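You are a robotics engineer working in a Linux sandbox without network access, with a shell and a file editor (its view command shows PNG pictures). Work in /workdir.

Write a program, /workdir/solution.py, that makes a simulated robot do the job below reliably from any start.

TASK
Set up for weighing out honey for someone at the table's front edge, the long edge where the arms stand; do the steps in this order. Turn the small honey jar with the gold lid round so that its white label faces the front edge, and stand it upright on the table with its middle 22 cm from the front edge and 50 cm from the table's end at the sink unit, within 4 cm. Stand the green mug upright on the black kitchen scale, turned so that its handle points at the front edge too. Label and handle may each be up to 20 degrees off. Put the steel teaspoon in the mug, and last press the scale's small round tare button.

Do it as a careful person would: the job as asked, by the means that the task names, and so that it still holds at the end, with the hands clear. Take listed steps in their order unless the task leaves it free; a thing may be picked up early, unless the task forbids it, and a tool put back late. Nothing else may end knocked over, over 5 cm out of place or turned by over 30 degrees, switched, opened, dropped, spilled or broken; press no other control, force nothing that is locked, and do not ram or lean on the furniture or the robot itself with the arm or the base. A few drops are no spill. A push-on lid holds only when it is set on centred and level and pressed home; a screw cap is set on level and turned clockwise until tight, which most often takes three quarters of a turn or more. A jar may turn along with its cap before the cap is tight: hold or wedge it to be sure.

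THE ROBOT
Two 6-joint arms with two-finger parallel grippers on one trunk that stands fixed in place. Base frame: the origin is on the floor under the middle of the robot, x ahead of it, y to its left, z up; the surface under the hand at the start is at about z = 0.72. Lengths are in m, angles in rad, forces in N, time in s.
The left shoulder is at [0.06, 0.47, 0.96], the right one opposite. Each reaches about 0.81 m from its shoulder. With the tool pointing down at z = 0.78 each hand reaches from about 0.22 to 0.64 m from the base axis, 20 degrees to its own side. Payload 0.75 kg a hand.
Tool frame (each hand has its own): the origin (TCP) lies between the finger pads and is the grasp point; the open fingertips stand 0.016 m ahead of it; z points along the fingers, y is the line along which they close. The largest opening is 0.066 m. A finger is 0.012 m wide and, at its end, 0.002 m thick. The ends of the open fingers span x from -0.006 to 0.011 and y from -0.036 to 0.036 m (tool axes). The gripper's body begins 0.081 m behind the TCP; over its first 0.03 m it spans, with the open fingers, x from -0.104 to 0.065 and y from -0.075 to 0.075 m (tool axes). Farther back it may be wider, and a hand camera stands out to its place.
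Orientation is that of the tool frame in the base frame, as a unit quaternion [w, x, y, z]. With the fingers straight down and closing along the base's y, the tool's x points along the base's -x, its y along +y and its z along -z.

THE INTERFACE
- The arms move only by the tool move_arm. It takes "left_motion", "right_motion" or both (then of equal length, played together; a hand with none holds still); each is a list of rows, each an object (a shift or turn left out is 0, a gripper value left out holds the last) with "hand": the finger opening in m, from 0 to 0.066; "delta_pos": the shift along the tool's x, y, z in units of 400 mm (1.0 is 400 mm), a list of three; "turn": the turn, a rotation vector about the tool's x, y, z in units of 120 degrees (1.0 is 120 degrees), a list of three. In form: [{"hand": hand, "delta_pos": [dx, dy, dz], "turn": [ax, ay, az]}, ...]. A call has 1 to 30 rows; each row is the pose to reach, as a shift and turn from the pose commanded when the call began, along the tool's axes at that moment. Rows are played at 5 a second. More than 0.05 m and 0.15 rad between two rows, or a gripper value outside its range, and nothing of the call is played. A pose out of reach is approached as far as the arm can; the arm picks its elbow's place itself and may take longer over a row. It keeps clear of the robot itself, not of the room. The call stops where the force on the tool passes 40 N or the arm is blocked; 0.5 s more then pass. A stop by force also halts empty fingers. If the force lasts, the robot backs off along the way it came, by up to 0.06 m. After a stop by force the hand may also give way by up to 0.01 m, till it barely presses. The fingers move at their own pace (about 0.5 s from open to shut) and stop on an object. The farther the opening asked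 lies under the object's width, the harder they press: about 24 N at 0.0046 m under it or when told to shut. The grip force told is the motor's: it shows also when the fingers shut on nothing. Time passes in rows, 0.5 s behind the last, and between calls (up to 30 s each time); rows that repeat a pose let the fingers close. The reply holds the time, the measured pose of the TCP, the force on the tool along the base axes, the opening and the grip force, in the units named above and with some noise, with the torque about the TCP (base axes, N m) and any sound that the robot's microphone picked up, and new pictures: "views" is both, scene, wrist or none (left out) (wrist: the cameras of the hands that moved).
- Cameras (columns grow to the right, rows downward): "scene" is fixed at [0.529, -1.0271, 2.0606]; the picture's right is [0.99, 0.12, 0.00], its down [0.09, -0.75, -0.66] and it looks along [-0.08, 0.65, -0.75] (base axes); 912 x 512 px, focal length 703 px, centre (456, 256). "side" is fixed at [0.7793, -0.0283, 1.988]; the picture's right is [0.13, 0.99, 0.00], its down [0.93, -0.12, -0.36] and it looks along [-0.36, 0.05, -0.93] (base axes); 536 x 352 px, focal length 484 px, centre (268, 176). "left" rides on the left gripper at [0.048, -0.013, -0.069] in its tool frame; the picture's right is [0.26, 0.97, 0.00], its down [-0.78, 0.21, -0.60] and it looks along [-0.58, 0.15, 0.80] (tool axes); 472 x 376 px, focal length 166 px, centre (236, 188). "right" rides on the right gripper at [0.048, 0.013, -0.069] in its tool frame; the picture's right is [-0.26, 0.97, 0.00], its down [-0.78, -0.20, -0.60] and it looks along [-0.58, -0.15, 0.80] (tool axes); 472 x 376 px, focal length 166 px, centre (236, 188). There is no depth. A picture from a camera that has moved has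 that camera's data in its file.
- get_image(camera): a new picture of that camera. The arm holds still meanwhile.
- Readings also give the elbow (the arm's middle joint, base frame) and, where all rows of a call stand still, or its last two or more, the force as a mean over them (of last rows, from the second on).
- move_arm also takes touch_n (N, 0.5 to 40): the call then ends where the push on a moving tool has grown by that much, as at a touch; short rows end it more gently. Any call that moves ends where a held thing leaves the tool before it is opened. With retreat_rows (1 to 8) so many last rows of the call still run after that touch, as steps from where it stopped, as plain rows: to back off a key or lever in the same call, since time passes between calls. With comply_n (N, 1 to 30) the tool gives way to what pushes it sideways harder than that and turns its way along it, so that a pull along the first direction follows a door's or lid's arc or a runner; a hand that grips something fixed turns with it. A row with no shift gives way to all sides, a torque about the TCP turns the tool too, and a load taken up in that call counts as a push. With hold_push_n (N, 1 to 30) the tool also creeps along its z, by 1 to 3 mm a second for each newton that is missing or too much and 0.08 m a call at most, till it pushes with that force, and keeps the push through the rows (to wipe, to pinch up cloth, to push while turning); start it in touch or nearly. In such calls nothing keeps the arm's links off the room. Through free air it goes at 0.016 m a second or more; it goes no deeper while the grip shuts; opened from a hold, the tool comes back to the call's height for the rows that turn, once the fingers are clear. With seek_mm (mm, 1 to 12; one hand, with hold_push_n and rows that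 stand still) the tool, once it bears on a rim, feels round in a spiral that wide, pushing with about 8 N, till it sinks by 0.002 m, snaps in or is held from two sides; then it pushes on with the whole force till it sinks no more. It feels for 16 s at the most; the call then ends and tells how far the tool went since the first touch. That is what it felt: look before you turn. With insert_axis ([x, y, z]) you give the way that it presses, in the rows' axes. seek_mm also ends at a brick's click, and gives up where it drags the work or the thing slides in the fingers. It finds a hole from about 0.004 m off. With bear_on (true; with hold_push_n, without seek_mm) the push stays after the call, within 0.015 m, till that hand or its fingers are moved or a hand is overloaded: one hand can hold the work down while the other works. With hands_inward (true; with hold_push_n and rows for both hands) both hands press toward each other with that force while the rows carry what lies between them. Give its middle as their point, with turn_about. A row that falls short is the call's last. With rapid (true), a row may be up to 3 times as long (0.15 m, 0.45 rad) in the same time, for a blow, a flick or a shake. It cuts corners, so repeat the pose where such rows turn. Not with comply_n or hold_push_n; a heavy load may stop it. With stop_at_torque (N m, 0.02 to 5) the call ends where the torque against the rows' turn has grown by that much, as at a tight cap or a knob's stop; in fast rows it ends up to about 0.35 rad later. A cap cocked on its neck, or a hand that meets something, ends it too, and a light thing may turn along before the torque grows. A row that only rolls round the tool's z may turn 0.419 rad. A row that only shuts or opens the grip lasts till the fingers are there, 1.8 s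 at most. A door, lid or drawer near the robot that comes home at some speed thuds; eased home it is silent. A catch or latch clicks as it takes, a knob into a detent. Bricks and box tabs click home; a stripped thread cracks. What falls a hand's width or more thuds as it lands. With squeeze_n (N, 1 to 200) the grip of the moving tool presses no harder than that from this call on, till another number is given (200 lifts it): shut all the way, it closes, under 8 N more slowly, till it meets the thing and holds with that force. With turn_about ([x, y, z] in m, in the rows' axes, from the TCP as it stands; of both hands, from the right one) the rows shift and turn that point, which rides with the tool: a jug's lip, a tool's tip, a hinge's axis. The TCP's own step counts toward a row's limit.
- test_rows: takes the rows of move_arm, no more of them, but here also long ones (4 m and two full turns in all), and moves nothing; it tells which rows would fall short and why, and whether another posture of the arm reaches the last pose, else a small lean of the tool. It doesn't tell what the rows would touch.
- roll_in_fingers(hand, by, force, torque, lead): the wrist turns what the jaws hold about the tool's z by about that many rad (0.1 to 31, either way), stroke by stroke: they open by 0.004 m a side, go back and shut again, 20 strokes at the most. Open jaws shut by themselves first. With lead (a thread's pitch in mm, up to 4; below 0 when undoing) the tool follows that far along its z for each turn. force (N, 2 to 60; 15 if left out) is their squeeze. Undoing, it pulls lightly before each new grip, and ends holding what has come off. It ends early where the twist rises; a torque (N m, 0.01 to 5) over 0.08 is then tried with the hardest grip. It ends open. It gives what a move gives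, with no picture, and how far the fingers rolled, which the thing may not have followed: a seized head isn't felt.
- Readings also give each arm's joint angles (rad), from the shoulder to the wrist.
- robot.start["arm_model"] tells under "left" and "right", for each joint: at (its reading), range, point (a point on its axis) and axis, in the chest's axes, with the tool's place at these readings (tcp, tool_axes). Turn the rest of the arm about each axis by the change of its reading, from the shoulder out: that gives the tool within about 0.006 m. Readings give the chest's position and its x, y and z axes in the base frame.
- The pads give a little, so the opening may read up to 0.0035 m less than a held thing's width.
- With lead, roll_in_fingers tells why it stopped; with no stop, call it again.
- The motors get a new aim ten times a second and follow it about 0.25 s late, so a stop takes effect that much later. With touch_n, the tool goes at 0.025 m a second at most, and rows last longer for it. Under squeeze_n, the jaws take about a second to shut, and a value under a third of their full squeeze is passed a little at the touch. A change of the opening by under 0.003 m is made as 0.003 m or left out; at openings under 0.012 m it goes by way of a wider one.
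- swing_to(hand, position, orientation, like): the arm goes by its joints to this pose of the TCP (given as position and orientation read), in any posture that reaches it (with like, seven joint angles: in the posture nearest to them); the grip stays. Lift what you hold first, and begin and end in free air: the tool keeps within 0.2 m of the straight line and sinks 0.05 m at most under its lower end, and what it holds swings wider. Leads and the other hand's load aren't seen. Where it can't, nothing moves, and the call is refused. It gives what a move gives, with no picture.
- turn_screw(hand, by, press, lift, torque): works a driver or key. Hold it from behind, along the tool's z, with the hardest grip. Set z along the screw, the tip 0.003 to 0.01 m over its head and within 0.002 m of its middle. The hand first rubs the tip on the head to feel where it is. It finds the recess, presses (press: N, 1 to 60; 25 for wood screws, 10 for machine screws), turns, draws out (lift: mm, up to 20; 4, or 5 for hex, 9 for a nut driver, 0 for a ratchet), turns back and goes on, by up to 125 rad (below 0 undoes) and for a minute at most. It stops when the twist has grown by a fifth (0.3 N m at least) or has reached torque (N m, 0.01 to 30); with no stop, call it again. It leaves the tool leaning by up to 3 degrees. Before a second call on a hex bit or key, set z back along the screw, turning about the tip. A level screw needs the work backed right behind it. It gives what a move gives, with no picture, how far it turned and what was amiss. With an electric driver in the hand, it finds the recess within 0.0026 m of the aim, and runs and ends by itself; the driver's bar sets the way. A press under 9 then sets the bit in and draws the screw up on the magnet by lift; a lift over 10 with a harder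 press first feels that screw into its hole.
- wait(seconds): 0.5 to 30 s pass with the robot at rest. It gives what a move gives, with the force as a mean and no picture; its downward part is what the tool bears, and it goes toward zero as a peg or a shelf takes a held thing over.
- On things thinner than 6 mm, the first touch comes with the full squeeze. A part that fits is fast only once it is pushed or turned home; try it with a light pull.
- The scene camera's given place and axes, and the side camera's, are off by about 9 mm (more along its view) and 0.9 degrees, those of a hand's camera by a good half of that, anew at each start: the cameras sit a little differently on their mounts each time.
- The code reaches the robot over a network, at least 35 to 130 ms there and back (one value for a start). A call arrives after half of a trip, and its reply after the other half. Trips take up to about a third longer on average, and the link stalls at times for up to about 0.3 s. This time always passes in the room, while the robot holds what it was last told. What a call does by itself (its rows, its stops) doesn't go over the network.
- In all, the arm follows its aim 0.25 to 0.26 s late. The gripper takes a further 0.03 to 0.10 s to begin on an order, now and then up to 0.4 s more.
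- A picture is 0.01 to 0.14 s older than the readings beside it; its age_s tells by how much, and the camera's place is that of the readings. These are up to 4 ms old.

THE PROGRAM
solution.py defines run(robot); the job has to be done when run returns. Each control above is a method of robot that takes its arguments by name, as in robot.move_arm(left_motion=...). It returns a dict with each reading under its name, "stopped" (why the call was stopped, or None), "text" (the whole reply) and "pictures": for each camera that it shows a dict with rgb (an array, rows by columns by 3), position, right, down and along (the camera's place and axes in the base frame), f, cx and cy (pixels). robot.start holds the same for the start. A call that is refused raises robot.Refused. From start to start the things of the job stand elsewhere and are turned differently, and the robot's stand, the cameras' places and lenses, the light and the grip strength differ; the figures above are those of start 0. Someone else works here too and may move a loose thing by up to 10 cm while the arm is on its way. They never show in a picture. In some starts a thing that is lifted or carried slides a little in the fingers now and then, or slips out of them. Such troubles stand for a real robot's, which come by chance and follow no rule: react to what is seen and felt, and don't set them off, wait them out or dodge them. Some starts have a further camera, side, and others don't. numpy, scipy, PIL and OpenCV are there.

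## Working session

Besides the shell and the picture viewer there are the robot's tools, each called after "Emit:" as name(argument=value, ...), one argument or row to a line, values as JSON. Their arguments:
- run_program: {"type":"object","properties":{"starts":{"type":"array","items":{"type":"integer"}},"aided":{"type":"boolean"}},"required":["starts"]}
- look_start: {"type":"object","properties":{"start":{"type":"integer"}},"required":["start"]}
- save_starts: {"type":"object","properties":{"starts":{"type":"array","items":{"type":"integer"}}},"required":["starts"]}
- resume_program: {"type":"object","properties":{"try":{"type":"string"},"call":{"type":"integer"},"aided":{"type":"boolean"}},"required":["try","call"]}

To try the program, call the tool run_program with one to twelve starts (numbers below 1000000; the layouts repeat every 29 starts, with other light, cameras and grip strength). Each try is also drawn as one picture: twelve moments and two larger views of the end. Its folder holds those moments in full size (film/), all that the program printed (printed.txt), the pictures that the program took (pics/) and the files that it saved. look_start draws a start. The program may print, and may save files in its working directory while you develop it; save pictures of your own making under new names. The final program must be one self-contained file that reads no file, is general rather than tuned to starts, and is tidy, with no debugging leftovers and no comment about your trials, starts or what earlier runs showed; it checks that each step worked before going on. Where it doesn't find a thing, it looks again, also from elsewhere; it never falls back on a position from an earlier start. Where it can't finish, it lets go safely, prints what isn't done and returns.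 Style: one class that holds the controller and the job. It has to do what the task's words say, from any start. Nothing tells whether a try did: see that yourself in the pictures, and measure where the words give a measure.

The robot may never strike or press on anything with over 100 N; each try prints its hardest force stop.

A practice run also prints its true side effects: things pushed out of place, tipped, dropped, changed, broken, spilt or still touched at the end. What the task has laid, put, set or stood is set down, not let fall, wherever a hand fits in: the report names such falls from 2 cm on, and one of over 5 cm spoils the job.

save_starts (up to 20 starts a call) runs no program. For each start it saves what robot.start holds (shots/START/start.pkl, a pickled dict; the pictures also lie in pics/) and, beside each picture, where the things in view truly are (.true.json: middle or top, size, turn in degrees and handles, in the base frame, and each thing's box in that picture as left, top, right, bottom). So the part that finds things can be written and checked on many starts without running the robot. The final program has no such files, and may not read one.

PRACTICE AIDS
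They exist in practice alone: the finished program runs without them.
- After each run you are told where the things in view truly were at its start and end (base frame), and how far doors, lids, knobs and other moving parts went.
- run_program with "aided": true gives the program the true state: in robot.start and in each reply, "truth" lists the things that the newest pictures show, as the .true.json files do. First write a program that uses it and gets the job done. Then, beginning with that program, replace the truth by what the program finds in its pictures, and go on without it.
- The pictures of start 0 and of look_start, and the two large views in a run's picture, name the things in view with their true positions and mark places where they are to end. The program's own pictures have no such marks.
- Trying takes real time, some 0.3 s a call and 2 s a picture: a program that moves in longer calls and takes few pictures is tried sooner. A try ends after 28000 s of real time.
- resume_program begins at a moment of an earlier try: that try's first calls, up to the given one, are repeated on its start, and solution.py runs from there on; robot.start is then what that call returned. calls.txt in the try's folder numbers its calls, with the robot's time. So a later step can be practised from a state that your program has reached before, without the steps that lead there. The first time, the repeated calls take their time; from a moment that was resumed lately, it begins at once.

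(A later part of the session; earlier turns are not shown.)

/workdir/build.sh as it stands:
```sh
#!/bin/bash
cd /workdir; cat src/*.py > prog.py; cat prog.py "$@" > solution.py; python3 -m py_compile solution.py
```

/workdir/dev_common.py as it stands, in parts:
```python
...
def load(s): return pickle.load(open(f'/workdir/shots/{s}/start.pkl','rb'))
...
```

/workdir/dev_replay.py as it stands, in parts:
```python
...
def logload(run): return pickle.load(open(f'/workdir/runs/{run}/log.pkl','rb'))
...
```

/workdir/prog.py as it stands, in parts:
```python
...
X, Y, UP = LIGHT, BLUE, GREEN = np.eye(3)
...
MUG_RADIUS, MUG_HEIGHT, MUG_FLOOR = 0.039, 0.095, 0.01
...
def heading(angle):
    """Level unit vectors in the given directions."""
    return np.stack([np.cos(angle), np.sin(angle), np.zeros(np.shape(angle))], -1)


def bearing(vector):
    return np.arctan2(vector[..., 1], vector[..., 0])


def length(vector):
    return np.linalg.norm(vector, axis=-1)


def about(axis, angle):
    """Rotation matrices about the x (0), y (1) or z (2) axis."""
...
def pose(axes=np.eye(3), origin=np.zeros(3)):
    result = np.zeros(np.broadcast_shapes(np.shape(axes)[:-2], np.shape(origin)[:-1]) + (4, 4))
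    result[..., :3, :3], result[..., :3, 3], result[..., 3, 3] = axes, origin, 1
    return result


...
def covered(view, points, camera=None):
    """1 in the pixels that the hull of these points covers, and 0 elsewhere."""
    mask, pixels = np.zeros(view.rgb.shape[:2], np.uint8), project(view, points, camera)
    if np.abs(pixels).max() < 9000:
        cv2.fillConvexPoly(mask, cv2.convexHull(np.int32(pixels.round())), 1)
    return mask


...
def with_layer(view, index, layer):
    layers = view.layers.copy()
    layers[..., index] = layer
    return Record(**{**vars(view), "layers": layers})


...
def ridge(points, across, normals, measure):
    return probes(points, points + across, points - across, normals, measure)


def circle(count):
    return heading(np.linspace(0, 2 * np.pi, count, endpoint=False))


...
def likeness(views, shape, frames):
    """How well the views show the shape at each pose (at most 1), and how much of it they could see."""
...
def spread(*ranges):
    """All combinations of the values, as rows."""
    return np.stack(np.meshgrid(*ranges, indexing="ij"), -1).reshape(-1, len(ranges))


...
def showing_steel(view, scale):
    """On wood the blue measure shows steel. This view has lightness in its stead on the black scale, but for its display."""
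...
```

```bash
cd /workdir && sed -n 1,330p src/f_control.py
```

```text
class HoneySetup:
    """The controller of both arms and the job. A step that doesn't go as planned raises RuntimeError."""

    def __init__(self, robot):
        self.robot, self.reading = robot, robot.start
        self.arms = {side: make_arm(robot.start, side) for side in HANDS}
        self.errors = {name: self.arms[name].error if name in HANDS else np.zeros(6)
                       for name in robot.start["pictures"]}
        self.wood = {}
        self.places = {"robot": np.zeros(4)}
        self.unsure = set(LOOSE)
        self.moved, self.failed_grips, self.sightings = [], [], []
        self.survey_turns = cycle((0, 0.4, -0.4))
        self.making_room = self.tared = False

    def persist(self, tries, action, *arguments):
        """Do something, and after a trouble do it again."""
        for _ in range(tries - 1):
            try:
                return action(*arguments)
            except RuntimeError as trouble:
                print(f"Trying again: {trouble}")
        return action(*arguments)

    # ------------------------------------------------------------ moving an arm

    def read_pose(self, arm):
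        w, x, y, z = self.reading[arm.side + "_orientation"]
        return pose(Rotation.from_quat([x, y, z, w]).as_matrix(), self.reading[arm.side + "_position"])

    def joints(self, arm):
        return inverse(arm, self.read_pose(arm))

    def tool(self, arm):
        return true_pose(arm, self.joints(arm))

    def width(self, arm):
        return self.reading[arm.side + "_grip_width"]

    def at_rest(self, arm):
        """The command in the middle of the friction, under which the arm neither creeps nor presses."""
        return self.joints(arm) + friction(arm, self.joints(arm), 0)

    def anchor(self, arm):
        """Rows are steps from the last command, so that has to be known: set it outright, in free air."""
        command = self.at_rest(arm)
        target = forward(arm, command)[0]
        x, y, z, w = Rotation.from_matrix(target[:3, :3]).as_quat()
        arm.command, arm.adrift = self.joints(arm), False
        try:
            self.reading = self.robot.swing_to(hand=arm.side, position=target[:3, 3].tolist(), orientation=[w, x, y, z],
                                               like=self.reading[arm.side + "_joint angles"])
        except self.robot.Refused:
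            return
        arm.command = self.joints(arm) if self.reading["stopped"] else command

    def send(self, arm, commands):
        """Play joint commands as rows, split where they lie too far apart."""
        if arm.adrift:
            self.anchor(arm)
        steps = [arm.command]
        for command in commands:
            step = np.linalg.inv(forward(arm, steps[-1])[0]) @ forward(arm, command)[0]
            parts = int(max(length(step[:3, 3]) / 0.044, length(rotation_vector(step)) / 0.135)) + 1
            steps += list(np.linspace(steps[-1], command, parts + 1)[1:])
        for chunk in np.array_split(np.array(steps[1:]), (len(steps) - 2) // 22 + 1):
            moves = np.linalg.inv(forward(arm, arm.command)[0]) @ forward(arm, chunk)[0]
            rows = [{"hand": arm.opening, "delta_pos": (move[:3, 3] / 0.4).tolist(),
                     "turn": (rotation_vector(move) / (120 * DEG)).tolist()} for move in moves]
            try:
                self.reading = self.robot.move_arm(**{arm.side + "_motion": rows})
            except self.robot.Refused as refusal:
                raise RuntimeError(refusal) from None
            arm.command = chunk[-1]
            if self.reading["stopped"]:
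                arm.adrift = True
                raise RuntimeError(self.reading["stopped"])

    def follow(self, arm, path, in_air=True):
        """Go along a path of joint readings, each joint's command leading by its friction, and learn that lead."""
        lead, commands = np.zeros(6), []
        if in_air:
            path = in_stairs(arm, np.vstack([self.joints(arm), path]))
        for joints, step in zip(path, np.diff(np.vstack([self.joints(arm), path]), axis=0)):
            lead = np.clip(lead + step / 0.0015, -1, 1)
            commands.append(joints + friction(arm, joints, lead))
        self.send(arm, commands)
        short, most = np.clip(path[-1] - self.joints(arm), -0.012, 0.012), 0.015 + 0.04 * arm.load
        arm.trim = np.clip(arm.trim + 0.6 * short * [lead == -1, lead == 1], -most, most)

    def line(self, arm, target, step=0.012, tolerance=None):
        """Move the tool straight to a pose; with a tolerance, go on till it is that near."""
        path = joints_for(arm, straight(self.tool(arm), target, step))
        if not playable(arm, path, min(slack(arm, self.joints(arm)), 0) - 0.03):
            raise RuntimeError("out of reach")
        self.follow(arm, path)
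        for _ in range(4 if tolerance else 0):
            if length(self.miss(arm, target)) > tolerance:
                self.follow(arm, path[-1:])

    def miss(self, arm, target):
        """Where the fingertips are, in the axes of the pose that they should have."""
        return carry(np.linalg.inv(target) @ self.tool(arm), [TIP])[0] - TIP

    def lower(self, arm, depth, press):
        """Go down in small steps till the hand trails by `press` more than in free air, or one step past a click."""
        start = self.tool(arm)
        path = joints_for(arm, shifted(start, -np.arange(0, depth + press, 0.002)[:, None] * UP))
        lead = friction(arm, path[0], np.clip((path[-1] - path[0]) / 0.008, -1, 1))
        trails, clicks = [], []
        for count, joints in enumerate(path):
            self.send(arm, [joints + lead])
            trails.append(self.tool(arm)[2, 3] - start[2, 3] + 0.002 * count)
            clicks.append("click" in self.reading["text"])
            if trails[-1] - np.clip(min(trails[2:], default=0), 0, 0.003) > press or any(clicks[:-1]):
                break
        return any(clicks)

    def relax(self, arm):
        self.send(arm, [self.at_rest(arm)])

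    def set_opening(self, arm, opening):
        """Move the fingers, with the arm bearing on nothing."""
        self.send(arm, [self.joints(arm) + friction(arm, self.joints(arm), -0.4 * np.array([0, 1, 1, 0, 0, 0]))] * 2)
        arm.opening = opening
        self.send(arm, [arm.command] * 5)

    def travel(self, arm, goal, load=None):
        """Go to these joint readings on the lowest way that stays well clear of everything."""
        for other in self.arms.values():
            if other is not arm and length(self.joints(other) - self.home(other)) > 0.2 and length(goal - self.home(arm)) > 0:
                self.travel(other, self.home(other))
        here = self.joints(arm)
        opening = max(arm.opening, self.width(arm))
        wanted = min(0.02 if load else 0.03, room(self.places, arm, np.array([here, goal]), opening, load=load).min() - 0.003)
        ways = [joint_path([here, bent(arm, here, -first), bent(arm, goal, -second), goal])
                for first, second in product(np.arange(0, 0.61, 0.05 if load else 0.15), repeat=2)]
        best, most = None, -np.inf
        for path in sorted(ways, key=lambda path: np.percentile(forward(arm, path)[0][:, 2, 3], [50, 100]) @ [1, 3]):
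            least = room(self.places, arm, path, opening, load=load).min()
            if slack(arm, path).min() > min(0, slack(arm, here) - 0.01) and least > most:
                best, most = path, least
            if most >= wanted:
                break
        if most < min(wanted, 0.01):
            raise RuntimeError("no free way")
        self.follow(arm, best)

    def home(self, arm):
        return joints_for(arm, tool_pose(np.array([0.26, 0.45 * arm.sign, 1.07]), -0.9 * arm.sign, 0.0))

    def park(self):
        for arm in self.arms.values():
            if length(self.joints(arm) - self.home(arm)) > 0.2:
                self.persist(3, self.travel, arm, self.home(arm))

    # ------------------------------------------------------------ looking

    def snap(self, name):
        """A new picture as a view."""
        arm = self.arms.get(name)
        if arm:
            self.relax(arm)
        picture = self.robot.get_image(camera=name)["pictures"][name]
        axes = Rotation.from_matrix(np.transpose([picture["right"], picture["down"], picture["along"]])).as_matrix()
        view = Record(name=name, arm=arm, rgb=np.float32(picture["rgb"]), f=picture["f"],
                      centre=np.array([picture["cx"], picture["cy"]]) - 0.5, mount=pose(axes, picture["position"]))
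        if arm:
            view.joints, view.opening = self.joints(arm), self.width(arm)
            view.mount = np.linalg.inv(self.read_pose(arm)) @ view.mount
        self.prepare(view)
        return view

    def prepare(self, view):
        view.pose = camera_pose(view, self.errors[view.name])
        view.clear = clear_of_fingers(view)
        if view.name in self.wood:
            add_colours(view, self.wood[view.name])

    def survey(self):
        """Views of the whole table, from both hands and from the fixed cameras; the next survey takes other ones."""
        views, turn = [], next(self.survey_turns)
        for arm in self.arms.values():
            arm.opening = OPEN
            for x, y, z, yaw, tilt in SURVEY:
                joints = joints_for(arm, tool_pose(np.array([x, y * arm.sign, z]), (yaw + turn) * arm.sign, tilt))
                if slack(arm, joints) > 0:
                    self.persist(3, self.travel, arm, joints)
                    views.append(self.snap(arm.side))
        self.park()
        return views + [self.snap(name) for name in self.errors if name not in HANDS]

    def calibrate(self, views):
        """Find the errors of arms and cameras. True if both hands are well tied in."""
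        by_camera = {name: [view for view in views if view.name == name] for name in self.errors}
        outlines = {}
        for side, arm in self.arms.items():
            outlines[side] = find_fingers(by_camera[side])
            arm.error[12:] = least_squares(
                lambda shift: finger_misfit(by_camera[side][0], outlines[side], np.append(arm.error[:12], shift)),
                np.zeros(3), loss="soft_l1", x_scale=0.001).x
        for step, search, only_wood in ((0.004, 22, False), (0.004, 8, False), (0.0015, 12, True), (0.0015, 4, True)):
            for name, own in by_camera.items():
                for view in own:
                    self.prepare(view)
                self.wood[name] = wood_colour(own)
                for view in own:
                    add_colours(view, self.wood[name])
            matches = adjust_cameras(views, self.errors, outlines, step, search, only_wood)
        for side, arm in self.arms.items():
            arm.fingers = least_squares(lambda shift: finger_misfit(by_camera[side][0], outlines[side], arm.error, shift),
                                        np.zeros(3), loss="soft_l1", x_scale=0.001).x
        for view in views:
            self.prepare(view)
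        return all(matches[side] > 300 and len(outlines[side][0]) > 40 for side in HANDS)

    def lie(self, name):
        """The pose of a thing at its place."""
        return resting(name, self.places[name][None], self.places["scale"])[0]

    def apart_from(self, view, name):
        """The view with a thing blanked out."""
        return without(view, carry(standing(self.places[name]), body_points(name))) if name in self.places else view

    def search(self, name, views, near, span):
        scale = self.places.get("scale")
        if name == "spoon" and scale is not None:
            views = [self.apart_from(showing_steel(view, scale), "mug") for view in views]
        return locate(views, name, near[:2], np.broadcast_to(span, 2), scale)

    def spot(self, name, views, near=None, span=0.13):
        """A thing's place if the views show it well, near a place or anywhere; else None."""
        if near is None:
            near, span = ((0.25, -0.4), (0.1, 0.3)) if name == "table" else ((0.52, 0.05), (0.28, 0.62))
        found = self.search(name, views, near, span)
        return found if found.score > CONVINCING[name] else None

    def look_around(self, point, count, slant=0.0):
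        """Yield close views of a point, each from another side, with the tool tilted by about slant."""
        yaw, tilt, distance = spread(np.arange(-180, 180, 15) * DEG, np.arange(-10, 41, 10) * DEG, [0.13, 0.18]).T
        tools = tool_pose(point, yaw, tilt) @ ahead(-distance[:, None])
        merits = -2 * np.abs(tilt - slant) - 3 * distance
        for _ in range(count):
            options = []
            for arm in self.arms.values():
                joints = joints_for(arm, tools)
                free = (slack(arm, joints) > 0.08) & (room(self.places, arm, joints, OPEN) > 0.035)
                merit = np.where(free, merits - 0.12 * length(joints - self.joints(arm)), -np.inf)
                merit -= 0.5 * (length(self.joints(arm) - self.home(arm)) < 0.2)
                options.append((merit.max(), merit.argmax(), arm, joints))
            merit, best, arm, joints = max(options, key=lambda option: option[0])
            if merit == -np.inf:
                return
            arm.opening = OPEN
            self.persist(3, self.travel, arm, joints[best])
            yield self.snap(arm.side)
            merits = merits - np.maximum(np.cos(1.6 * np.minimum(np.abs(wrap(yaw - yaw[best])), 1)), 0)

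    def find(self, name):
        """Measure a thing's place anew from nearby, after a survey if need be. Gives the close views that show it."""
        self.unsure.add(name)
        for surveyed in (False, True):
            if surveyed:
                self.note(self.survey(), [name])
            views, expected = [], self.places[name]
            for view in self.look_around(expected[:3] + 0.06 * UP * (name != "spoon"), 4, 28 * DEG * (name == "jar")):
                views.append(view)
                found = self.spot(name, views, expected) if len(views) > 1 else None
                if found and found.seen > 0.5 and found.doubt < 12 * DEG:
                    self.places[name] = found.place
                    self.unsure.discard(name)
                    return views
        return []

    def note(self, views, names):
        """Note the places of those things that a survey shows."""
        for name in names:
            found = self.spot(name, views)
            if found:
                self.places[name] = found.place

    def find_all(self):
        """Calibrate and find everything, from more sides if need be."""
        views, calibrated = [], False
        for _ in range(3):
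            newest = self.survey()
            views += newest
            calibrated = self.calibrate(views)
            self.note(newest, FIXED + LOOSE)
            if calibrated and all(name in self.places for name in FIXED + LOOSE):
                break
        missing = [name for name in ("table", *LOOSE) if name not in self.places]
        if missing or not calibrated:
            raise RuntimeError(f"the {missing[0]} is not to be seen" if missing else "the cameras don't agree")
        self.places["sink unit"] = self.places["table"]
        self.unsure.clear()

    def suspect(self, name, place):
        """A thing seems to be at another place: have it found anew, unless that very sighting has been checked before."""
        if not any(other == name and length((seen - place)[:2]) < 0.015 for other, seen in self.sightings):
            self.sightings.append((name, place))
            self.unsure.add(name)
            raise RuntimeError(f"the {name} is not where it was")

    def glance(self, busy=None):
        """Look with the cameras that are at rest whether anything was moved."""
        views = [self.snap(name) for name in self.errors if not busy or name != busy.arm.side]
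        for name in LOOSE:
            if name in self.places and name not in self.unsure and (not busy or name != busy.name):
                here, best = (self.search(name, views, self.places[name], span) for span in (0.005, 0.13))
                if best.score > max(0.6 * CONVINCING[name], here.score + 0.15) and length((best.place - here.place)[:2]) > 0.015:
                    self.suspect(name, best.place)

    # ------------------------------------------------------------ planning a move

    def goals(self, name):
        """Poses in which a thing may end, and their costs."""
        if name == "spoon":
            return spoon_in_mug(self.places["mug"])
        offsets = spread(*[np.arange(-2, 3) * (0.011 if name == "jar" else 0.008)] * 2, [0], [0])
        offsets = offsets[length(offsets) < 0.023]
        return standing(self.goal(name) + offsets), 25 * length(offsets)

    def goal(self, name):
        table = self.places["table"]
        middle = carry(standing(table), [JAR_GOAL]) if name == "jar" else carry(standing(self.places["scale"]), [PAN])
        return np.append(middle[0], table[3] + np.pi)
```

```bash
cd /workdir && sed -n 330,660p src/f_control.py
```

```text
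    def free_around(self, name, frames):
        """How near a thing at these poses would be to the others, and to where the jar is to stand."""
        points = carry(frames, body_points(name)) + 0.001 * UP
        return np.min([distance_to(SOLIDS[other], place, points).min(-1) for other, place in
                       [*self.places.items(), ("jar", self.goal("jar"))] if other not in (name, "table")], 0)

    def merits(self, arm, name, frames, lift=0.04):
        """For each pose of a thing and each grip: up to 1 with room and reach to spare, and -inf if it can't be done."""
        tools = frames[:, None] @ grips(name)[0]
        joints = joints_for(arm, np.stack([tools, tools @ ahead(-HANDLING[name].back), shifted(tools, lift * UP)]))
        reach = np.where(np.abs(joints - joints[0]).max((0, -1)) < 1, slack(arm, joints).min(0), 0)
        space = np.zeros_like(reach)
        touching = (name, "table", "scale")
        space[reach > 0.03] = room({**self.places, name: self.places[name] - 9 * np.eye(4)[2]}, arm, joints[:2, reach > 0.03],
                                   HANDLING[name].opening, touching).min(0)
        merit = (np.minimum(reach / 0.3, 1) + np.minimum(space / 0.03, 1)) / 2 - 1.2 * np.maximum(1.1 - joints[0, ..., 2], 0)
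        return np.where((reach > 0.03) & (space > 0.008), merit, -np.inf)

    def carry_way(self, arm, name, grip, start, end, least_room=0.012):
        """The lowest free way on which a thing gets from a place to a pose upright; or None.

        What is too heavy for the shoulder so far out is slid along the table.
        """
        turn, handling = wrap(bearing(end[:3, 0]) - start[3]), HANDLING[name]
        lifts = (LIFT, 0.035, 0.0 if name == "jar" and start[2] == end[2, 3] else 0.05)
        for lift, bulge, turn in product(lifts, (0, 0.04, -0.04, 0.08, -0.08), (turn, turn - 2 * np.pi * np.sign(turn))):
            height = max(start[2], end[2, 3]) + lift
            frames = upright_way(np.array([*start[:2], height, start[3]]), np.array([*end[:2, 3], height, start[3] + turn]), bulge)
            path = joints_for(arm, frames @ grip)
            if (playable(arm, path) and (lift == 0 or can_lift(arm, path, handling.mass)) and room(
                    self.places, arm, path, handling.opening, load=Record(name=name, grip=grip)).min() > least_room):
                return Record(path=path, slides=lift == 0)
        return None

    def plan(self, name, aside):
        """The best next move of a thing: to its goal, or else to a free place from which the goal can be reached.

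        A move aside ends at such a place in any case, and well clear of the other things.
        """
        tools, grip_costs = grips(name)
        goals, goal_costs = self.goals(name)
        if name == "jar":
            goal_costs = goal_costs + np.where(self.free_around(name, goals) > 0.008, 0, np.inf)
        taking = {side: self.merits(arm, name, self.lie(name)[None])[0] - grip_costs for side, arm in self.arms.items()}
        for failed in self.failed_grips:
            if failed.name == name:
                taking[failed.arm.side] -= 0.3 * np.exp(-length(rotation_vector(np.linalg.inv(failed.grip) @ tools)) ** 2 / 0.2)
        ending = {side: self.merits(arm, name, goals, INSERT if name == "spoon" else 0.04) - goal_costs[:, None]
                  for side, arm in self.arms.items()}
        move = None if aside else self.best_move(name, goals, {side: taking[side] + ending[side] for side in HANDS}, name == "spoon")
        if move and move.merit > 0.9:
            return move
        spots = carry(standing(self.places["table"]), spread(np.arange(0.1, 0.33, 0.055), np.arange(0.11, 0.8, 0.06), [0]))
        spots = np.vstack([spots, [*self.places[name][:2], TABLE], self.goal("jar")[:3]])
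        stages = standing(np.array([np.append(spot, yaw) for spot in spots for yaw in np.arange(-180, 180, 30) * DEG]))
        stages = stages[self.free_around(name, stages) > 0.03]
        there = {side: self.merits(arm, name, stages) for side, arm in self.arms.items()}
        onward = np.max([(there[side] - grip_costs + (0 if aside else ending[side].max(0))).max(1) for side in HANDS], 0)
        onward += 20 * aside * np.minimum(self.free_around(name, stages), 0.13)
        onward -= length(stages[:, :3, 3] - self.places[name][:3]) + length(stages[:, :3, 3] - goals[0, :3, 3])
        staged = self.best_move(name, stages, {side: (taking[side] + there[side] + onward[:, None]) / 2 - 0.3 for side in HANDS}, False)
        return max(filter(None, (move, staged)), key=lambda each: each.merit, default=None)

    def best_move(self, name, ends, merits, into_mug):
        merits = np.array([merits[side] for side in HANDS])
        tools = grips(name)[0]
        for index in np.argsort(-merits, axis=None)[:150]:
            side, end, grip = np.unravel_index(index, merits.shape)
            arm = self.arms[HANDS[side]]
            if merits.flat[index] > -np.inf and (
                    into_mug or self.carry_way(arm, name, tools[grip], self.places[name], ends[end])):
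                return Record(name=name, arm=arm, grip=tools[grip], end=ends[end], merit=merits.flat[index], into_mug=into_mug)
        return None

    # ------------------------------------------------------------ making a move

    def take(self, move):
        """Look at the thing from just before the grip, reach for it and shut the fingers on it."""
        name, arm, handling = move.name, move.arm, HANDLING[move.name]
        place = self.places[name]
        arm.opening = OPEN
        self.persist(3, self.travel, arm, joints_for(arm, self.lie(name) @ move.grip @ ahead(-handling.back)))
        self.glance(move)
        found = self.search(name, [self.snap(arm.side)], place, 0.03)
        off = found.place - place
        if found.score < CONVINCING[name] or length(off[:2]) > 0.012 or name != "jar" and abs(wrap(off[3])) > 15 * DEG + found.doubt:
            self.suspect(name, found.place)
        else:
            place += off * [1, 1, 0, name == "spoon"]
        target = self.lie(name) @ move.grip
        self.failed_grips.append(move)
        arm.opening = handling.opening
        self.line(arm, target @ ahead(-0.022), 0.008, 0.0015)
        if name == "spoon":
            self.line(arm, shifted(target, 0.008 * UP), 0.005, 0.002)
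            self.lower(arm, 0.02, 0.002)
        else:
            self.line(arm, target, 0.005, 0.002)
        if length(target[:2 if name == "spoon" else 3, :3] @ self.miss(arm, target)) > 0.006:
            raise RuntimeError(f"the fingers don't get to the {name}")
        self.persist(2, self.set_opening, arm, 0.0)
        self.check_grip(move)
        self.failed_grips.pop()
        arm.load = handling.mass

    def holds(self, move):
        least, most = HANDLING[move.name].widths
        return move.arm.opening == 0 and least <= self.width(move.arm) <= most

    def check_grip(self, move):
        if not self.holds(move):
            raise RuntimeError(f"the {move.name} is not in the grip")

    def set_down(self, move, end):
        """Carry the thing low and upright, and lower it till it stands."""
        name, arm = move.name, move.arm
        held = self.tool(arm) @ np.linalg.inv(move.grip)
        start = np.array([*held[:2, 3], self.places[name][2], bearing(held[:3, 0])])
        way = self.carry_way(arm, name, move.grip, start, end) or self.carry_way(arm, name, move.grip, start, end, 0.004)
        if not way:
            raise RuntimeError("no free way")
        if way.slides:
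            arm.load *= 0.2
            self.follow(arm, way.path, False)
        else:
            self.line(arm, true_pose(arm, way.path[0]), 0.007, 0.005)
            self.check_grip(move)
            self.follow(arm, way.path)
            self.check_grip(move)
            if end[2, 3] > TABLE:
                self.glance(move)
            self.line(arm, shifted(end, 0.014 * UP) @ move.grip, 0.006, 0.004)
        self.places[name] = np.append(end[:3, 3], bearing(end[:3, 0]))
        self.lower(arm, 0.02, 0.002 if name == "spoon" else 0.004)

    def insert(self, move):
        """Bring the spoon over the mug, bowl down, and lower it till its tip is on the floor."""
        arm = move.arm
        self.line(arm, shifted(self.tool(arm), 0.035 * UP), 0.007)
        self.check_grip(move)
        self.travel(arm, joints_for(arm, shifted(move.end, INSERT * UP) @ move.grip), move)
        self.check_grip(move)
        self.glance(move)
        self.line(arm, shifted(move.end, 0.03 * UP) @ move.grip, 0.008, 0.003)
        self.line(arm, move.end @ move.grip, 0.005, 0.003)
        self.places["spoon"] = self.places["mug"] * [1, 1, 1, 0]

    def give_back(self, move):
        """After a trouble, set down what is still in the grip: where it came from, or else right here."""
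        arm, place = move.arm, self.places[move.name]
        if not self.holds(move):
            place[:2] = (self.tool(arm) @ np.linalg.inv(move.grip))[:2, 3]
            return
        try:
            if move.into_mug:
                self.travel(arm, joints_for(arm, shifted(standing(place), 0.035 * UP) @ move.grip), move)
            self.set_down(move, self.lie(move.name))
        except RuntimeError:
            if self.holds(move):
                self.lower(arm, 0.2, 0.004)

    def let_go(self, move):
        arm, handling = move.arm, HANDLING[move.name]
        arm.load, arm.trim = 0.0, np.zeros((2, 6))
        if self.width(arm) > 0.001:
            self.persist(4, self.set_opening, arm, handling.opening)
        self.persist(3, self.line, arm, self.tool(arm) @ ahead(-handling.back), 0.007)

    def make(self, move):
        """Make a move, or as much of it as works, and end with the hand free."""
        try:
            self.take(move)
            if move.into_mug:
                self.insert(move)
            else:
                self.set_down(move, move.end)
        except RuntimeError:
            if move.arm.load:
                self.give_back(move)
            raise
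        finally:
            self.unsure.add(move.name)
            self.let_go(move)

    # ------------------------------------------------------------ the job

    def look_again(self):
        """Find anew what may have moved. Only the spoon may stay hidden for now."""
        for name in LOOSE:
            if name in self.unsure and not (name == "spoon" and self.spoon_is_in_mug()):
                if not self.find(name) and name != "spoon":
                    raise RuntimeError(f"the {name} is not to be seen")

    def spoon_is_in_mug(self):
        """Look into the mug if the spoon was last near it; from more sides before saying no."""
        if not self.near_spoon("mug"):
            return False
        self.places["spoon in mug"] = self.places["mug"]
        views, mug, scale = self.find("mug"), self.places["mug"], self.places["scale"]
        if shows_spoon_in(views, mug, scale) or shows_spoon_in(self.look_around(mug[:3] + 0.06 * UP, 3, 10 * DEG), mug, scale):
            self.unsure.discard("spoon")
            del self.places["spoon"]
            return True
        del self.places["spoon in mug"]
        return False

    def near_spoon(self, name):
        return length((self.places[name] - self.places["spoon"])[:2]) < 0.2

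    def is_done(self, step):
        if step == "tare":
            return self.tared
        if step in self.unsure:
            return False
        if step == "spoon":
            return "spoon in mug" in self.places
        off = self.places[step] - self.goal(step)
        return length(off[:3]) < 0.028 and abs(wrap(off[3])) < (19 if self.is_done("spoon") else 9) * DEG

    def undone(self):
        return [step for step in STEPS if not self.is_done(step)]

    def options(self, name):
        """Which things may be moved next for a step, and whether aside, in the order of choice.

        A spoon that is hidden, hemmed in or in the way is got into the open; mug and jar make room for that.
        """
        if "spoon" not in self.places:
            return [(name, False)]
        clearing = [("spoon", True)] + [(other, True) for other in ("mug", "jar")
                                        if self.is_done(other) and self.near_spoon(other) and self.moved.count(other) < 5]
        if name == "spoon":
            return [(name, False)] + clearing
        in_the_way = self.free_around("spoon", self.lie("spoon")[None])[0] < 0.02
        return (clearing if in_the_way or self.making_room else []) + [(name, False)]

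    def advance(self, name):
        """Make the next move for a step: the first good one, or else the best."""
        moves = []
        for other, aside in self.options(name):
            if other not in self.unsure and not any(move.merit > 0.4 for move in moves):
                moves += filter(None, [self.plan(other, aside)])
        if not moves:
            raise RuntimeError(f"the {name} is not to be seen" if name in self.unsure else f"no way to move the {name}")
        move = max(moves, key=lambda each: each.merit)
        self.tared = False
        self.make(move)
        self.moved.append(move.name)
        self.making_room = move.name not in (name, "spoon")

    def way_to_button(self):
        """The arm and the turn of its tool that press the tare button with the most room."""
        yaw, tilt = spread(np.arange(-180, 180, 15) * DEG, np.array([-20, -10, 0, 10, 20, 30]) * DEG).T
        tools = tool_pose(carry(standing(self.places["scale"]), [BUTTON])[0], yaw, tilt)
        options = []
        for arm in self.arms.values():
            joints = joints_for(arm, np.stack([tools, shifted(tools, 0.05 * UP)]))
            space = np.minimum(room(self.places, arm, joints[0], 0, ("scale", "table")), room(self.places, arm, joints[1], OPEN))
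            merit = np.minimum(slack(arm, joints).min(0) / 0.3, 1) + np.minimum(space / 0.03, 1) * 2 - np.abs(tilt)
            merit[(slack(arm, joints).min(0) < 0.03) | (space < 0.005)] = -np.inf
            options.append((merit.max(), arm, tools[merit.argmax()]))
        merit, arm, tool = max(options, key=lambda option: option[0])
        if merit == -np.inf:
            raise RuntimeError("no room at the tare button")
        return arm, tool

    def tare(self):
        """Press the button with shut fingers, harder each time, till the display shows zero."""
        arm, tool = self.way_to_button()
        for press in (0.006, 0.01, 0.014):
            arm.opening = OPEN
            self.travel(arm, joints_for(arm, shifted(tool, 0.05 * UP)))
            panel = self.spot("panel", [self.snap(arm.side)], self.places["scale"], 0.012)
            if not panel:
                self.unsure.add("scale")
                raise RuntimeError("the tare button is not where it was")
            target = shifted(tool, carry(standing(panel.place), [BUTTON])[0] - carry(tool, [TIP])[0])
            self.set_opening(arm, 0.0)
            self.line(arm, shifted(target, 0.025 * UP), 0.008, 0.0015)
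            self.line(arm, shifted(target, 0.01 * UP), 0.005, 0.0015)
            try:
                clicked = self.lower(arm, 0.016, press)
            finally:
                self.line(arm, shifted(target, 0.05 * UP), 0.008)
            self.set_opening(arm, OPEN)
            zero = shows_zero(self.apart_from(self.snap(arm.side), "mug"), panel.place)
            if zero or zero is None and clicked:
                self.tared = True
                return
        raise RuntimeError("the scale doesn't show zero")

    def go_on(self):
        """Look again, and work on the first step that is not done. True once a last look finds all in order."""
        self.look_again()
        step = next(iter(self.undone()), None)
        if step == "tare":
            self.tare()
        elif step:
            self.advance(step)
        else:
            self.park()
            self.glance()
        return not step

    def do(self):
        try:
            self.find_all()
            for _ in range(20):
                if self.persist(5, self.go_on):
                    return
            raise RuntimeError("too many moves")
        except RuntimeError as trouble:
            print(f"Giving up: {trouble}. Not done: {'; '.join(STEPS[step] for step in self.undone()) or 'the last look'}.")
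        with suppress(RuntimeError):
            self.park()


def run(robot):
    HoneySetup(robot).do()
```

```bash
cd /workdir && cat t36.py t38.py devrun.py ed.py tr.sh sm.sh && ls runs | tail -30
```

```text
# collect pairs of close views of the mug with and without the spoon in it
from dev_replay import *
data=[]
for run in sorted(os.path.basename(os.path.dirname(p)) for p in glob.glob('runs/01[0-9]*/cal.pkl')):
    L=logload(run); groups=[]; last=None
    for i,(c,r,p) in enumerate(L['log']):
        st=r.get('stack') or ['']
        if st[-1].startswith('find mug') and c in HANDS and r['places']['mug'][2]>.73:
            if last!=i-1 or len(groups[-1])==2: groups.append([])
            groups[-1].append(i); last=i
    c=pickle.load(open(f'runs/{run}/cal.pkl','rb'))
    for g in groups[:7]:
        if len(g)<2: continue
        job=replay(dict(start=L['start'],log=[L['log'][i] for i in g]))
        for n in job.errors: job.errors[n][:]=c['errors'][n]
        for s,a in job.arms.items(): a.fingers=c['fingers'][s]
        job.wood=c['wood']
        for v in job.views: job.prepare(v)
        job.places=job.views[0].info['places']; f=job.search('mug',job.views,job.places['mug'],.13)
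        T={t['name']:t for v in job.views for t in v.info.get('truth',[])}; sp=T.get('teaspoon'); inside=bool(sp and sp['centre'][2]>.79 and run!='015_start12')
        vs=[Record(f=v.f,centre=v.centre,pose=v.pose,layers=np.float16(v.layers),rgb=np.uint8(v.rgb)) for v in job.views]
        data.append((run,g,inside,f.place,vs,sp))
pickle.dump(data,open('inmug.pkl','wb')); print(len(data),sum(d[2] for d in data))
from dev_replay import *
data=pickle.load(open('inmug.pkl','rb')); ims=[]
def frames_for(mug,backs,sides,r):
    yaw,back,side=spread(np.arange(-180,180,3)*DEG,backs,sides).T
    rim=r*heading(yaw)+MUG_HEIGHT*UP; tip=back[:,None]*heading(yaw)+side[:,None]*heading(yaw+np.pi/2)+MUG_FLOOR*UP
    d=rim-tip
    return pose(about(2,bearing(d))@about(1,-np.arcsin(d[:,2]/length(d))),mug[:3]+tip)
def parts(views,mug,scale,backs,sides,r,so,wo,si,wi):
    F=frames_for(mug,backs,sides,r)
    st=[showing_steel(v,scale) for v in views]
    outer=ridge(np.linspace(*so,6)[:,None]*X,wo*Y,UP,3*BLUE-3*GREEN)
    inner=ridge(np.linspace(*si,6)[:,None]*X,np.linspace(*wi,6)[:,None]*Y,UP,3*LIGHT)
    def L(vs,sh):
        sh=sh.copy(); sh[:,3]=[.85,0,.5]
        return likeness(vs,sh,F)[0].reshape(120,-1)
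    return L(st,outer),L(views,inner)
sc={}
for run,g,inside,pl,vs,sp in data:
    for v in vs: v.layers=np.float32(v.layers); v.light,v.blue,v.green,v.clear=np.moveaxis(v.layers,-1,0).copy()
    if run not in sc: sc[run]=logload(run)['log'][g[0]][1]['places']['scale']
base=dict(backs=[-.02,-.008,.004],sides=[-.012,0,.012],r=.0335,so=(.104,.128),wo=.009,si=(.02,.05),wi=(.016,.007))
for ch in ({},dict(backs=[-.02,-.01,0,.01,.02]),dict(backs=[-.02,-.01,0,.01,.02],sides=[-.02,-.01,0,.01,.02]),dict(backs=[-.02,-.01,0,.01,.02],r=.031),dict(backs=[-.02,-.01,0,.01,.02],so=(.11,.13),wo=.011),dict(backs=[-.02,-.01,0,.01,.02],so=(.11,.13),r=.031)):
    R=[]
    for run,g,inside,pl,vs,sp in data:
        o,i=parts(vs,pl,sc[run],**{**base,**ch}); R.append((inside,run,o.max(),((o+i)/2).max(),(o.max(1)+i.max(1)).max()/2))
    print(ch)
    for k,n in ((2,'outer'),(3,'mean'),(4,'peryaw')):
        print('  ',n,'in',np.sort([r[k] for r in R if r[0]])[:7].round(2),'out',np.sort([r[k] for r in R if not r[0]])[-5:].round(2))


import pickle, traceback
DROPS=[]; SEED=0
def run(robot):
    np.set_printoptions(precision=1,suppress=True,linewidth=170)
    job=HoneySetup(robot); log=[]; lag=[]; out=[]; stack=[]
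    drops=list(DROPS); rng=np.random.default_rng(int(abs(robot.start['left_position'][0])*1e5)+SEED)
    def say(*a): out.append('%6.1f %s'%(job.reading['time'],'  '*len(stack))+' '.join(str(x) for x in a))
    class Spy:
        start=robot.start; Refused=robot.Refused; n=0
        def move_arm(s,**k):
            s.n+=1
            r=robot.move_arm(**k)
            if r['stopped']: say('STOP',r['stopped'])
            for line in r['text'].split('\n'):
                if 'sound' in line or 'heard' in line: say('SOUND',line)
            return r
        def swing_to(s,**k): s.n+=1; return robot.swing_to(**k)
        def wait(s,**k): s.n+=1; return robot.wait(**k)
        def get_image(s,camera):
            s.n+=1; r=robot.get_image(camera=camera); rd={k:v for k,v in job.reading.items() if k!='pictures'}
            if 'truth' in r: rd['truth']=r['truth']
            rd['stack']=list(stack); rd['places']={k:v.copy() for k,v in job.places.items()}
            log.append((camera,rd,r['pictures'][camera])); say('pic',len(log)-1,camera); return r
    job.robot=Spy()
    def show(x):
        if isinstance(x,Record):
            if hasattr(x,'side'): return x.side
            if hasattr(x,'grip'):
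                g=x.grip; return '<%s %s tilt %.0f yaw %.0f end %s merit %.2f>'%(x.name,x.arm.side,np.degrees(np.arcsin(g[2,0]*-1)),np.degrees(bearing(-g[:3,0])),np.append(x.end[:3,3]*1e3,bearing(x.end[:3,0])/DEG),x.merit)
            if hasattr(x,'score'): return '%s score %.2f seen %.2f doubt %.0f'%(x.place*[1e3,1e3,1e3,1/DEG],x.score,x.seen,getattr(x,'doubt',0)/DEG)
            return ''
        if isinstance(x,(str,bool,float,np.bool_)) or x is None: return str(x)
        return ''
    def wrapm(name):
        f=getattr(job,name)
        def g(*a,**k):
            head=name+' '+' '.join(show(x) for x in a); deep=name not in ('search','spot','line','lower','set_opening','plan','calibrate','travel')
            if deep: say(head,'call',job.robot.n); stack.append(head)
            n0=job.robot.n
            try: r=f(*a,**k)
            except Exception as e:
                say('TROUBLE in',name,e)
                if not isinstance(e,RuntimeError): out.append(traceback.format_exc())
                raise
            finally:
                if deep: stack.pop()
            if name=='search' and not stack[-1:]==[x for x in stack if x.startswith('take')][-1:] or name=='search' and not stack: pass
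            elif name=='line': say(head,'miss',job.miss(a[0],a[1])*1e3,'calls',job.robot.n-n0,'w %.1f'%(job.width(a[0])*1e3))
            elif name=='lower': say(head,r,'tips',carry(job.tool(a[0]),[TIP])[0]*1e3,'F',job.reading[a[0].side+'_force'],'calls',job.robot.n-n0)
            elif name=='set_opening': say(head,'w %.1f'%(job.width(a[0])*1e3),'f',job.reading[a[0].side+'_finger_force'])
            elif name=='travel': say(head,'calls',job.robot.n-n0,'w %.1f'%(job.width(a[0])*1e3))
            elif not deep or r is not None and name not in ('survey','find'): say(head,'->',show(r))
            return r
        setattr(job,name,g)
    for n in 'spot search line lower set_opening plan calibrate travel find take set_down insert let_go advance tare survey glance give_back make note look_again'.split():
        if hasattr(job,n): wrapm(n)
    send0=job.send
    def send(arm,commands):
        if drops and stack and stack[-1].startswith(drops[0][0]) and arm.opening==0 and len(commands)>8:
            _,lo,hi=drops[0]; pts=true_pose(arm,np.array(commands))[:,:3,3]
            if hi>1: k=int(len(commands)*rng.uniform(lo-1,hi-1))
            else:
                near=np.nonzero(length((pts-job.places['mug'][:3])[:,:2])<rng.uniform(lo,hi))[0]; k=near[0] if len(near) else 0
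            if k>0:
                drops.pop(0); send0(arm,commands[:k]); arm.opening=.066 if 'jar' in stack[-1] else .03 if 'mug' in stack[-1] else .02
                say('DEV DROP at',pts[k]*1e3)
                if 'jar' in stack[-1]: send0(arm,[arm.command]*3); job.line(arm,shifted(job.tool(arm),.03*UP))
                else:
                    send0(arm,commands[k:k+2]+[commands[min(k+1,len(commands)-1)]]*2)
                    if 'mug' in stack[-1]: job.line(arm,shifted(job.tool(arm),.03*UP))
                arm.opening=0.; send0(arm,[arm.command]*4); arm.adrift=True; raise RuntimeError('dev drop')
        return send0(arm,commands)
    job.send=send
    f=job.follow
    def follow(arm,path,*a):
        j0=job.joints(arm); f(arm,path,*a); lag.append((arm.side,j0,path,arm.command.copy(),job.joints(arm),list(stack)))
    job.follow=follow
    try: job.do()
    except Exception: out.append(traceback.format_exc()); print(traceback.format_exc()[-300:])
    finally:
        pickle.dump(dict(start=robot.start,log=log,lag=lag),open('log.pkl','wb'))
        pickle.dump(dict(errors=job.errors,fingers={s:a.fingers for s,a in job.arms.items()},wood=job.wood),open('cal.pkl','wb'))
        open('trace.txt','w').write('\n'.join(out)+'\n')
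def sub(f,a,b):
    f='/workdir/src/'+f+'.py'; s=open(f).read(); assert s.count(a)==1,(f,s.count(a),a); open(f,'w').write(s.replace(a,b))
def between(f,a,b,new):
    f='/workdir/src/'+f+'.py'; s=open(f).read(); assert s.count(a)==1,(f,s.count(a),a); i=s.index(a); j=s.index(b,i+len(a)) if b else len(s); open(f,'w').write(s[:i]+new+s[j:])
#!/bin/bash
cut -c1-${W:-150} /workdir/runs/$1/trace.txt | grep -v -E ' pic | travel |spot (table|kettle)' | sed -E 's/<([a-z]+ [a-z]+)[^>]*> call/\1 call/; s/ the force on the tool passed.*/ F40/; s/  +/ /g'
#!/bin/bash
for r in "$@"; do for d in /workdir/runs/$r*; do echo "== $(basename $d)"; grep -E "plan |DEV|STOP|TROUBLE in (make|find|tare|glance|plan|let_go|give_back|travel)|Error|survey" $d/trace.txt | sed -E 's/ the force on the tool passed.*/ F40/; s/  +/ /g; s/; the commanded pose.*//; s/^ //' | cut -c1-${W:-130}; done; done
013_start3
013_start8
014_start1
014_start15
014_start3
014_start6
014_start8
014_start9
015_start10
015_start12
015_start13
015_start2
015_start5
015_start7
016_start0
016_start13
016_start4
016_start8
017_start0
017_start11
017_start12
017_start2
017_start4
017_start7
018_start0
018_start11
018_start12
018_start14
018_start4
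018_start9
```

```bash
cd /workdir && ./build.sh && time python3 t36.py && cat > t40.py <<'EOF'
from dev_replay import *
data=pickle.load(open('inmug.pkl','rb'))
sc={}
for run,g,inside,pl,vs,sp in data:
    for v in vs: v.layers=np.float32(v.layers)
    if run not in sc: sc[run]=logload(run)['log'][g[0]][1]['places']['scale']
def parts(views,mug,scale,mask):
    yaw, forth, aside = spread(bearing(circle(120)), [-0.02, -0.008, 0.004], [-0.012, 0, 0.012]).T
    tips = forth[:, None] * heading(yaw) + aside[:, None] * heading(yaw + np.pi / 2) + MUG_FLOOR * UP
    along = 0.0335 * heading(yaw) + MUG_HEIGHT * UP - tips
    frames = pose(about(2, bearing(along)) @ about(1, -np.arcsin(along[:, 2] / length(along))), mug[:3] + tips)
    neck = ridge(np.linspace(0.02 * X, 0.05 * X, 6), np.linspace(0.016 * Y, 0.007 * Y, 6), X + UP / 2, 3 * LIGHT)
    handle = ridge(np.linspace(0.104 * X, 0.128 * X, 6), 0.009 * Y, X + UP / 2, 3 * (BLUE - GREEN))
    st = [showing_steel(view, scale) for view in views]
    inner=[with_layer(v,3,v.layers[...,3]*covered(v,mug[:3]+mask*circle(16)+MUG_HEIGHT*UP)) for v in views] if mask else views
    a,sa=likeness(inner, neck, frames); b,sb=likeness(st, handle, frames)
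    return a,b,sa,sb
for mask in (0,.04,.036):
    R=[]
    for run,g,inside,pl,vs,sp in data:
        a,b,sa,sb=parts(vs,pl,sc[run],mask); k=(a+b).argmax(); m=np.minimum(a,b)
        R.append((inside,run,g,(a+b).max()/2,m.max(),a[k],b[k],sa[k],a.max(),b.max()))
    print('mask',mask)
    for k,n in ((3,'mean'),(4,'min'),(8,'inner'),(9,'outer')):
        print('  ',n,'in',np.sort([r[k] for r in R if r[0]])[:8].round(2),'out',np.sort([r[k] for r in R if not r[0]])[-6:].round(2))
    for r in sorted([r for r in R if not r[0]],key=lambda r:-r[3])[:3]+sorted([r for r in R if r[0]],key=lambda r:r[3])[:4]: print('     ',r[:3],np.round(r[3:],2))
EOF
python3 t40.py
```

```text
86 17
mask 0
   mean in [0.47 0.49 0.5  0.5  0.52 0.62 0.65 0.68] out [0.23 0.24 0.25 0.25 0.28 0.37]
   min in [0.24 0.35 0.41 0.44 0.45 0.46 0.47 0.47] out [0.15 0.15 0.18 0.19 0.23 0.37]
   inner in [0.53 0.81 0.86 0.88 0.88 0.9  0.9  0.91] out [0.43 0.43 0.44 0.49 0.66 0.79]
   outer in [0.41 0.45 0.45 0.48 0.53 0.57 0.61 0.62] out [0.43 0.49 0.5  0.52 0.58 0.61]
      (False, '018_start9', [47, 48]) [0.37 0.37 0.37 0.37 2.   0.49 0.37]
      (False, '018_start9', [41, 42]) [ 0.28  0.23  0.69 -0.13  2.    0.79  0.58]
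      (False, '015_start12', [182, 183]) [0.25 0.19 0.19 0.31 2.   0.24 0.31]
      (True, '017_start7', [111, 112]) [0.47 0.45 0.48 0.45 2.   0.88 0.45]
      (True, '014_start1', [48, 49]) [0.49 0.41 0.74 0.24 2.   0.81 0.48]
      (True, '015_start13', [59, 60]) [0.5  0.47 0.56 0.45 2.   0.9  0.57]
      (True, '014_start9', [53, 54]) [0.5  0.24 0.24 0.77 2.   0.53 0.77]
mask 0.04
   mean in [0.47 0.48 0.49 0.5  0.52 0.62 0.65 0.68] out [0.23 0.25 0.25 0.35 0.36 0.46]
   min in [0.2  0.35 0.41 0.44 0.45 0.46 0.47 0.47] out [0.15 0.18 0.19 0.26 0.32 0.33]
   inner in [0.55 0.81 0.86 0.88 0.88 0.9  0.9  0.91] out [0.43 0.43 0.43 0.44 0.7  0.86]
   outer in [0.41 0.45 0.45 0.48 0.53 0.57 0.61 0.62] out [0.43 0.49 0.5  0.52 0.58 0.61]
      (False, '018_start9', [41, 42]) [0.46 0.26 0.68 0.24 0.99 0.86 0.58]
      (False, '014_start9', [35, 36]) [0.36 0.32 0.39 0.32 1.   0.7  0.39]
      (False, '018_start9', [47, 48]) [0.35 0.33 0.33 0.37 1.83 0.37 0.37]
      (True, '017_start7', [111, 112]) [0.47 0.45 0.48 0.45 2.   0.88 0.45]
      (True, '014_start9', [53, 54]) [0.48 0.2  0.19 0.77 1.67 0.55 0.77]
      (True, '014_start1', [48, 49]) [0.49 0.41 0.74 0.24 2.   0.81 0.48]
      (True, '015_start13', [59, 60]) [0.5  0.47 0.56 0.45 2.   0.9  0.57]
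mask 0.036
   mean in [0.47 0.49 0.5  0.52 0.53 0.62 0.65 0.68] out [0.21 0.23 0.23 0.25 0.25 0.34]
   min in [0.32 0.35 0.41 0.44 0.45 0.46 0.47 0.47] out [0.14 0.14 0.15 0.18 0.19 0.3 ]
   inner in [0.71 0.81 0.86 0.88 0.88 0.9  0.9  0.91] out [0.42 0.42 0.43 0.43 0.43 0.44]
   outer in [0.41 0.45 0.45 0.48 0.53 0.57 0.61 0.62] out [0.43 0.49 0.5  0.52 0.58 0.61]
      (False, '018_start9', [47, 48]) [0.34 0.3  0.3  0.37 1.05 0.31 0.37]
      (False, '015_start12', [182, 183]) [0.25 0.19 0.19 0.31 2.   0.24 0.31]
      (False, '015_start12', [82, 83]) [ 0.25  0.07 -0.    0.49  2.    0.39  0.49]
      (True, '017_start7', [111, 112]) [0.47 0.45 0.48 0.45 2.   0.88 0.45]
      (True, '014_start1', [48, 49]) [0.49 0.41 0.74 0.24 2.   0.81 0.48]
      (True, '015_start13', [59, 60]) [0.5  0.47 0.56 0.45 2.   0.9  0.57]
      (True, '017_start2', [79, 80]) [0.52 0.47 0.57 0.47 2.   0.88 0.61]
real	0m7.483s
user	0m11.605s
sys	0m1.840s
```

```bash
cd /workdir && python3 - <<'EOF'
import re
s=open('t40.py').read()
s=s[:s.index('for mask in')]+'''
for mask in (.036,.034,.032):
    R=[]
    for run,g,inside,pl,vs,sp in data:
        a,b,sa,sb=parts(vs,pl,sc[run],mask)
        R.append((inside,run,g,(a+b).max()/2,(2*a+b).max()/3,(3*a+b).max()/4,a.max()))
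    print('mask',mask)
    for k,n in ((3,'1:1'),(4,'2:1'),(5,'3:1'),(6,'inner')):
        print('  ',n,'in',np.sort([r[k] for r in R if r[0]])[:8].round(2),'out',np.sort([r[k] for r in R if not r[0]])[-6:].round(2))
'''
open('t41.py','w').write(s)
EOF
python3 t41.py
```

```text
mask 0.036
   1:1 in [0.47 0.49 0.5  0.52 0.53 0.62 0.65 0.68] out [0.21 0.23 0.23 0.25 0.25 0.34]
   2:1 in [0.46 0.52 0.53 0.55 0.58 0.71 0.74 0.74] out [0.23 0.23 0.25 0.26 0.27 0.32]
   3:1 in [0.52 0.53 0.58 0.6  0.62 0.72 0.75 0.78] out [0.26 0.28 0.28 0.3  0.31 0.32]
   inner in [0.71 0.81 0.86 0.88 0.88 0.9  0.9  0.91] out [0.42 0.42 0.43 0.43 0.43 0.44]
mask 0.034
   1:1 in [0.47 0.49 0.5  0.52 0.59 0.62 0.65 0.68] out [0.22 0.23 0.25 0.25 0.26 0.35]
   2:1 in [0.52 0.53 0.54 0.55 0.58 0.71 0.74 0.74] out [0.23 0.25 0.26 0.26 0.27 0.35]
   3:1 in [0.53 0.55 0.58 0.6  0.62 0.72 0.75 0.78] out [0.27 0.28 0.28 0.3  0.31 0.34]
   inner in [0.73 0.81 0.86 0.88 0.88 0.9  0.9  0.91] out [0.42 0.42 0.43 0.43 0.43 0.44]
mask 0.032
   1:1 in [0.47 0.49 0.5  0.52 0.6  0.62 0.65 0.68] out [0.23 0.24 0.25 0.28 0.29 0.35]
   2:1 in [0.52 0.53 0.55 0.55 0.58 0.71 0.74 0.74] out [0.23 0.25 0.26 0.27 0.29 0.35]
   3:1 in [0.53 0.55 0.58 0.6  0.62 0.72 0.75 0.78] out [0.28 0.28 0.3  0.3  0.31 0.34]
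   inner in [0.73 0.81 0.86 0.88 0.88 0.9  0.9  0.91] out [0.42 0.42 0.43 0.43 0.43 0.44]
```

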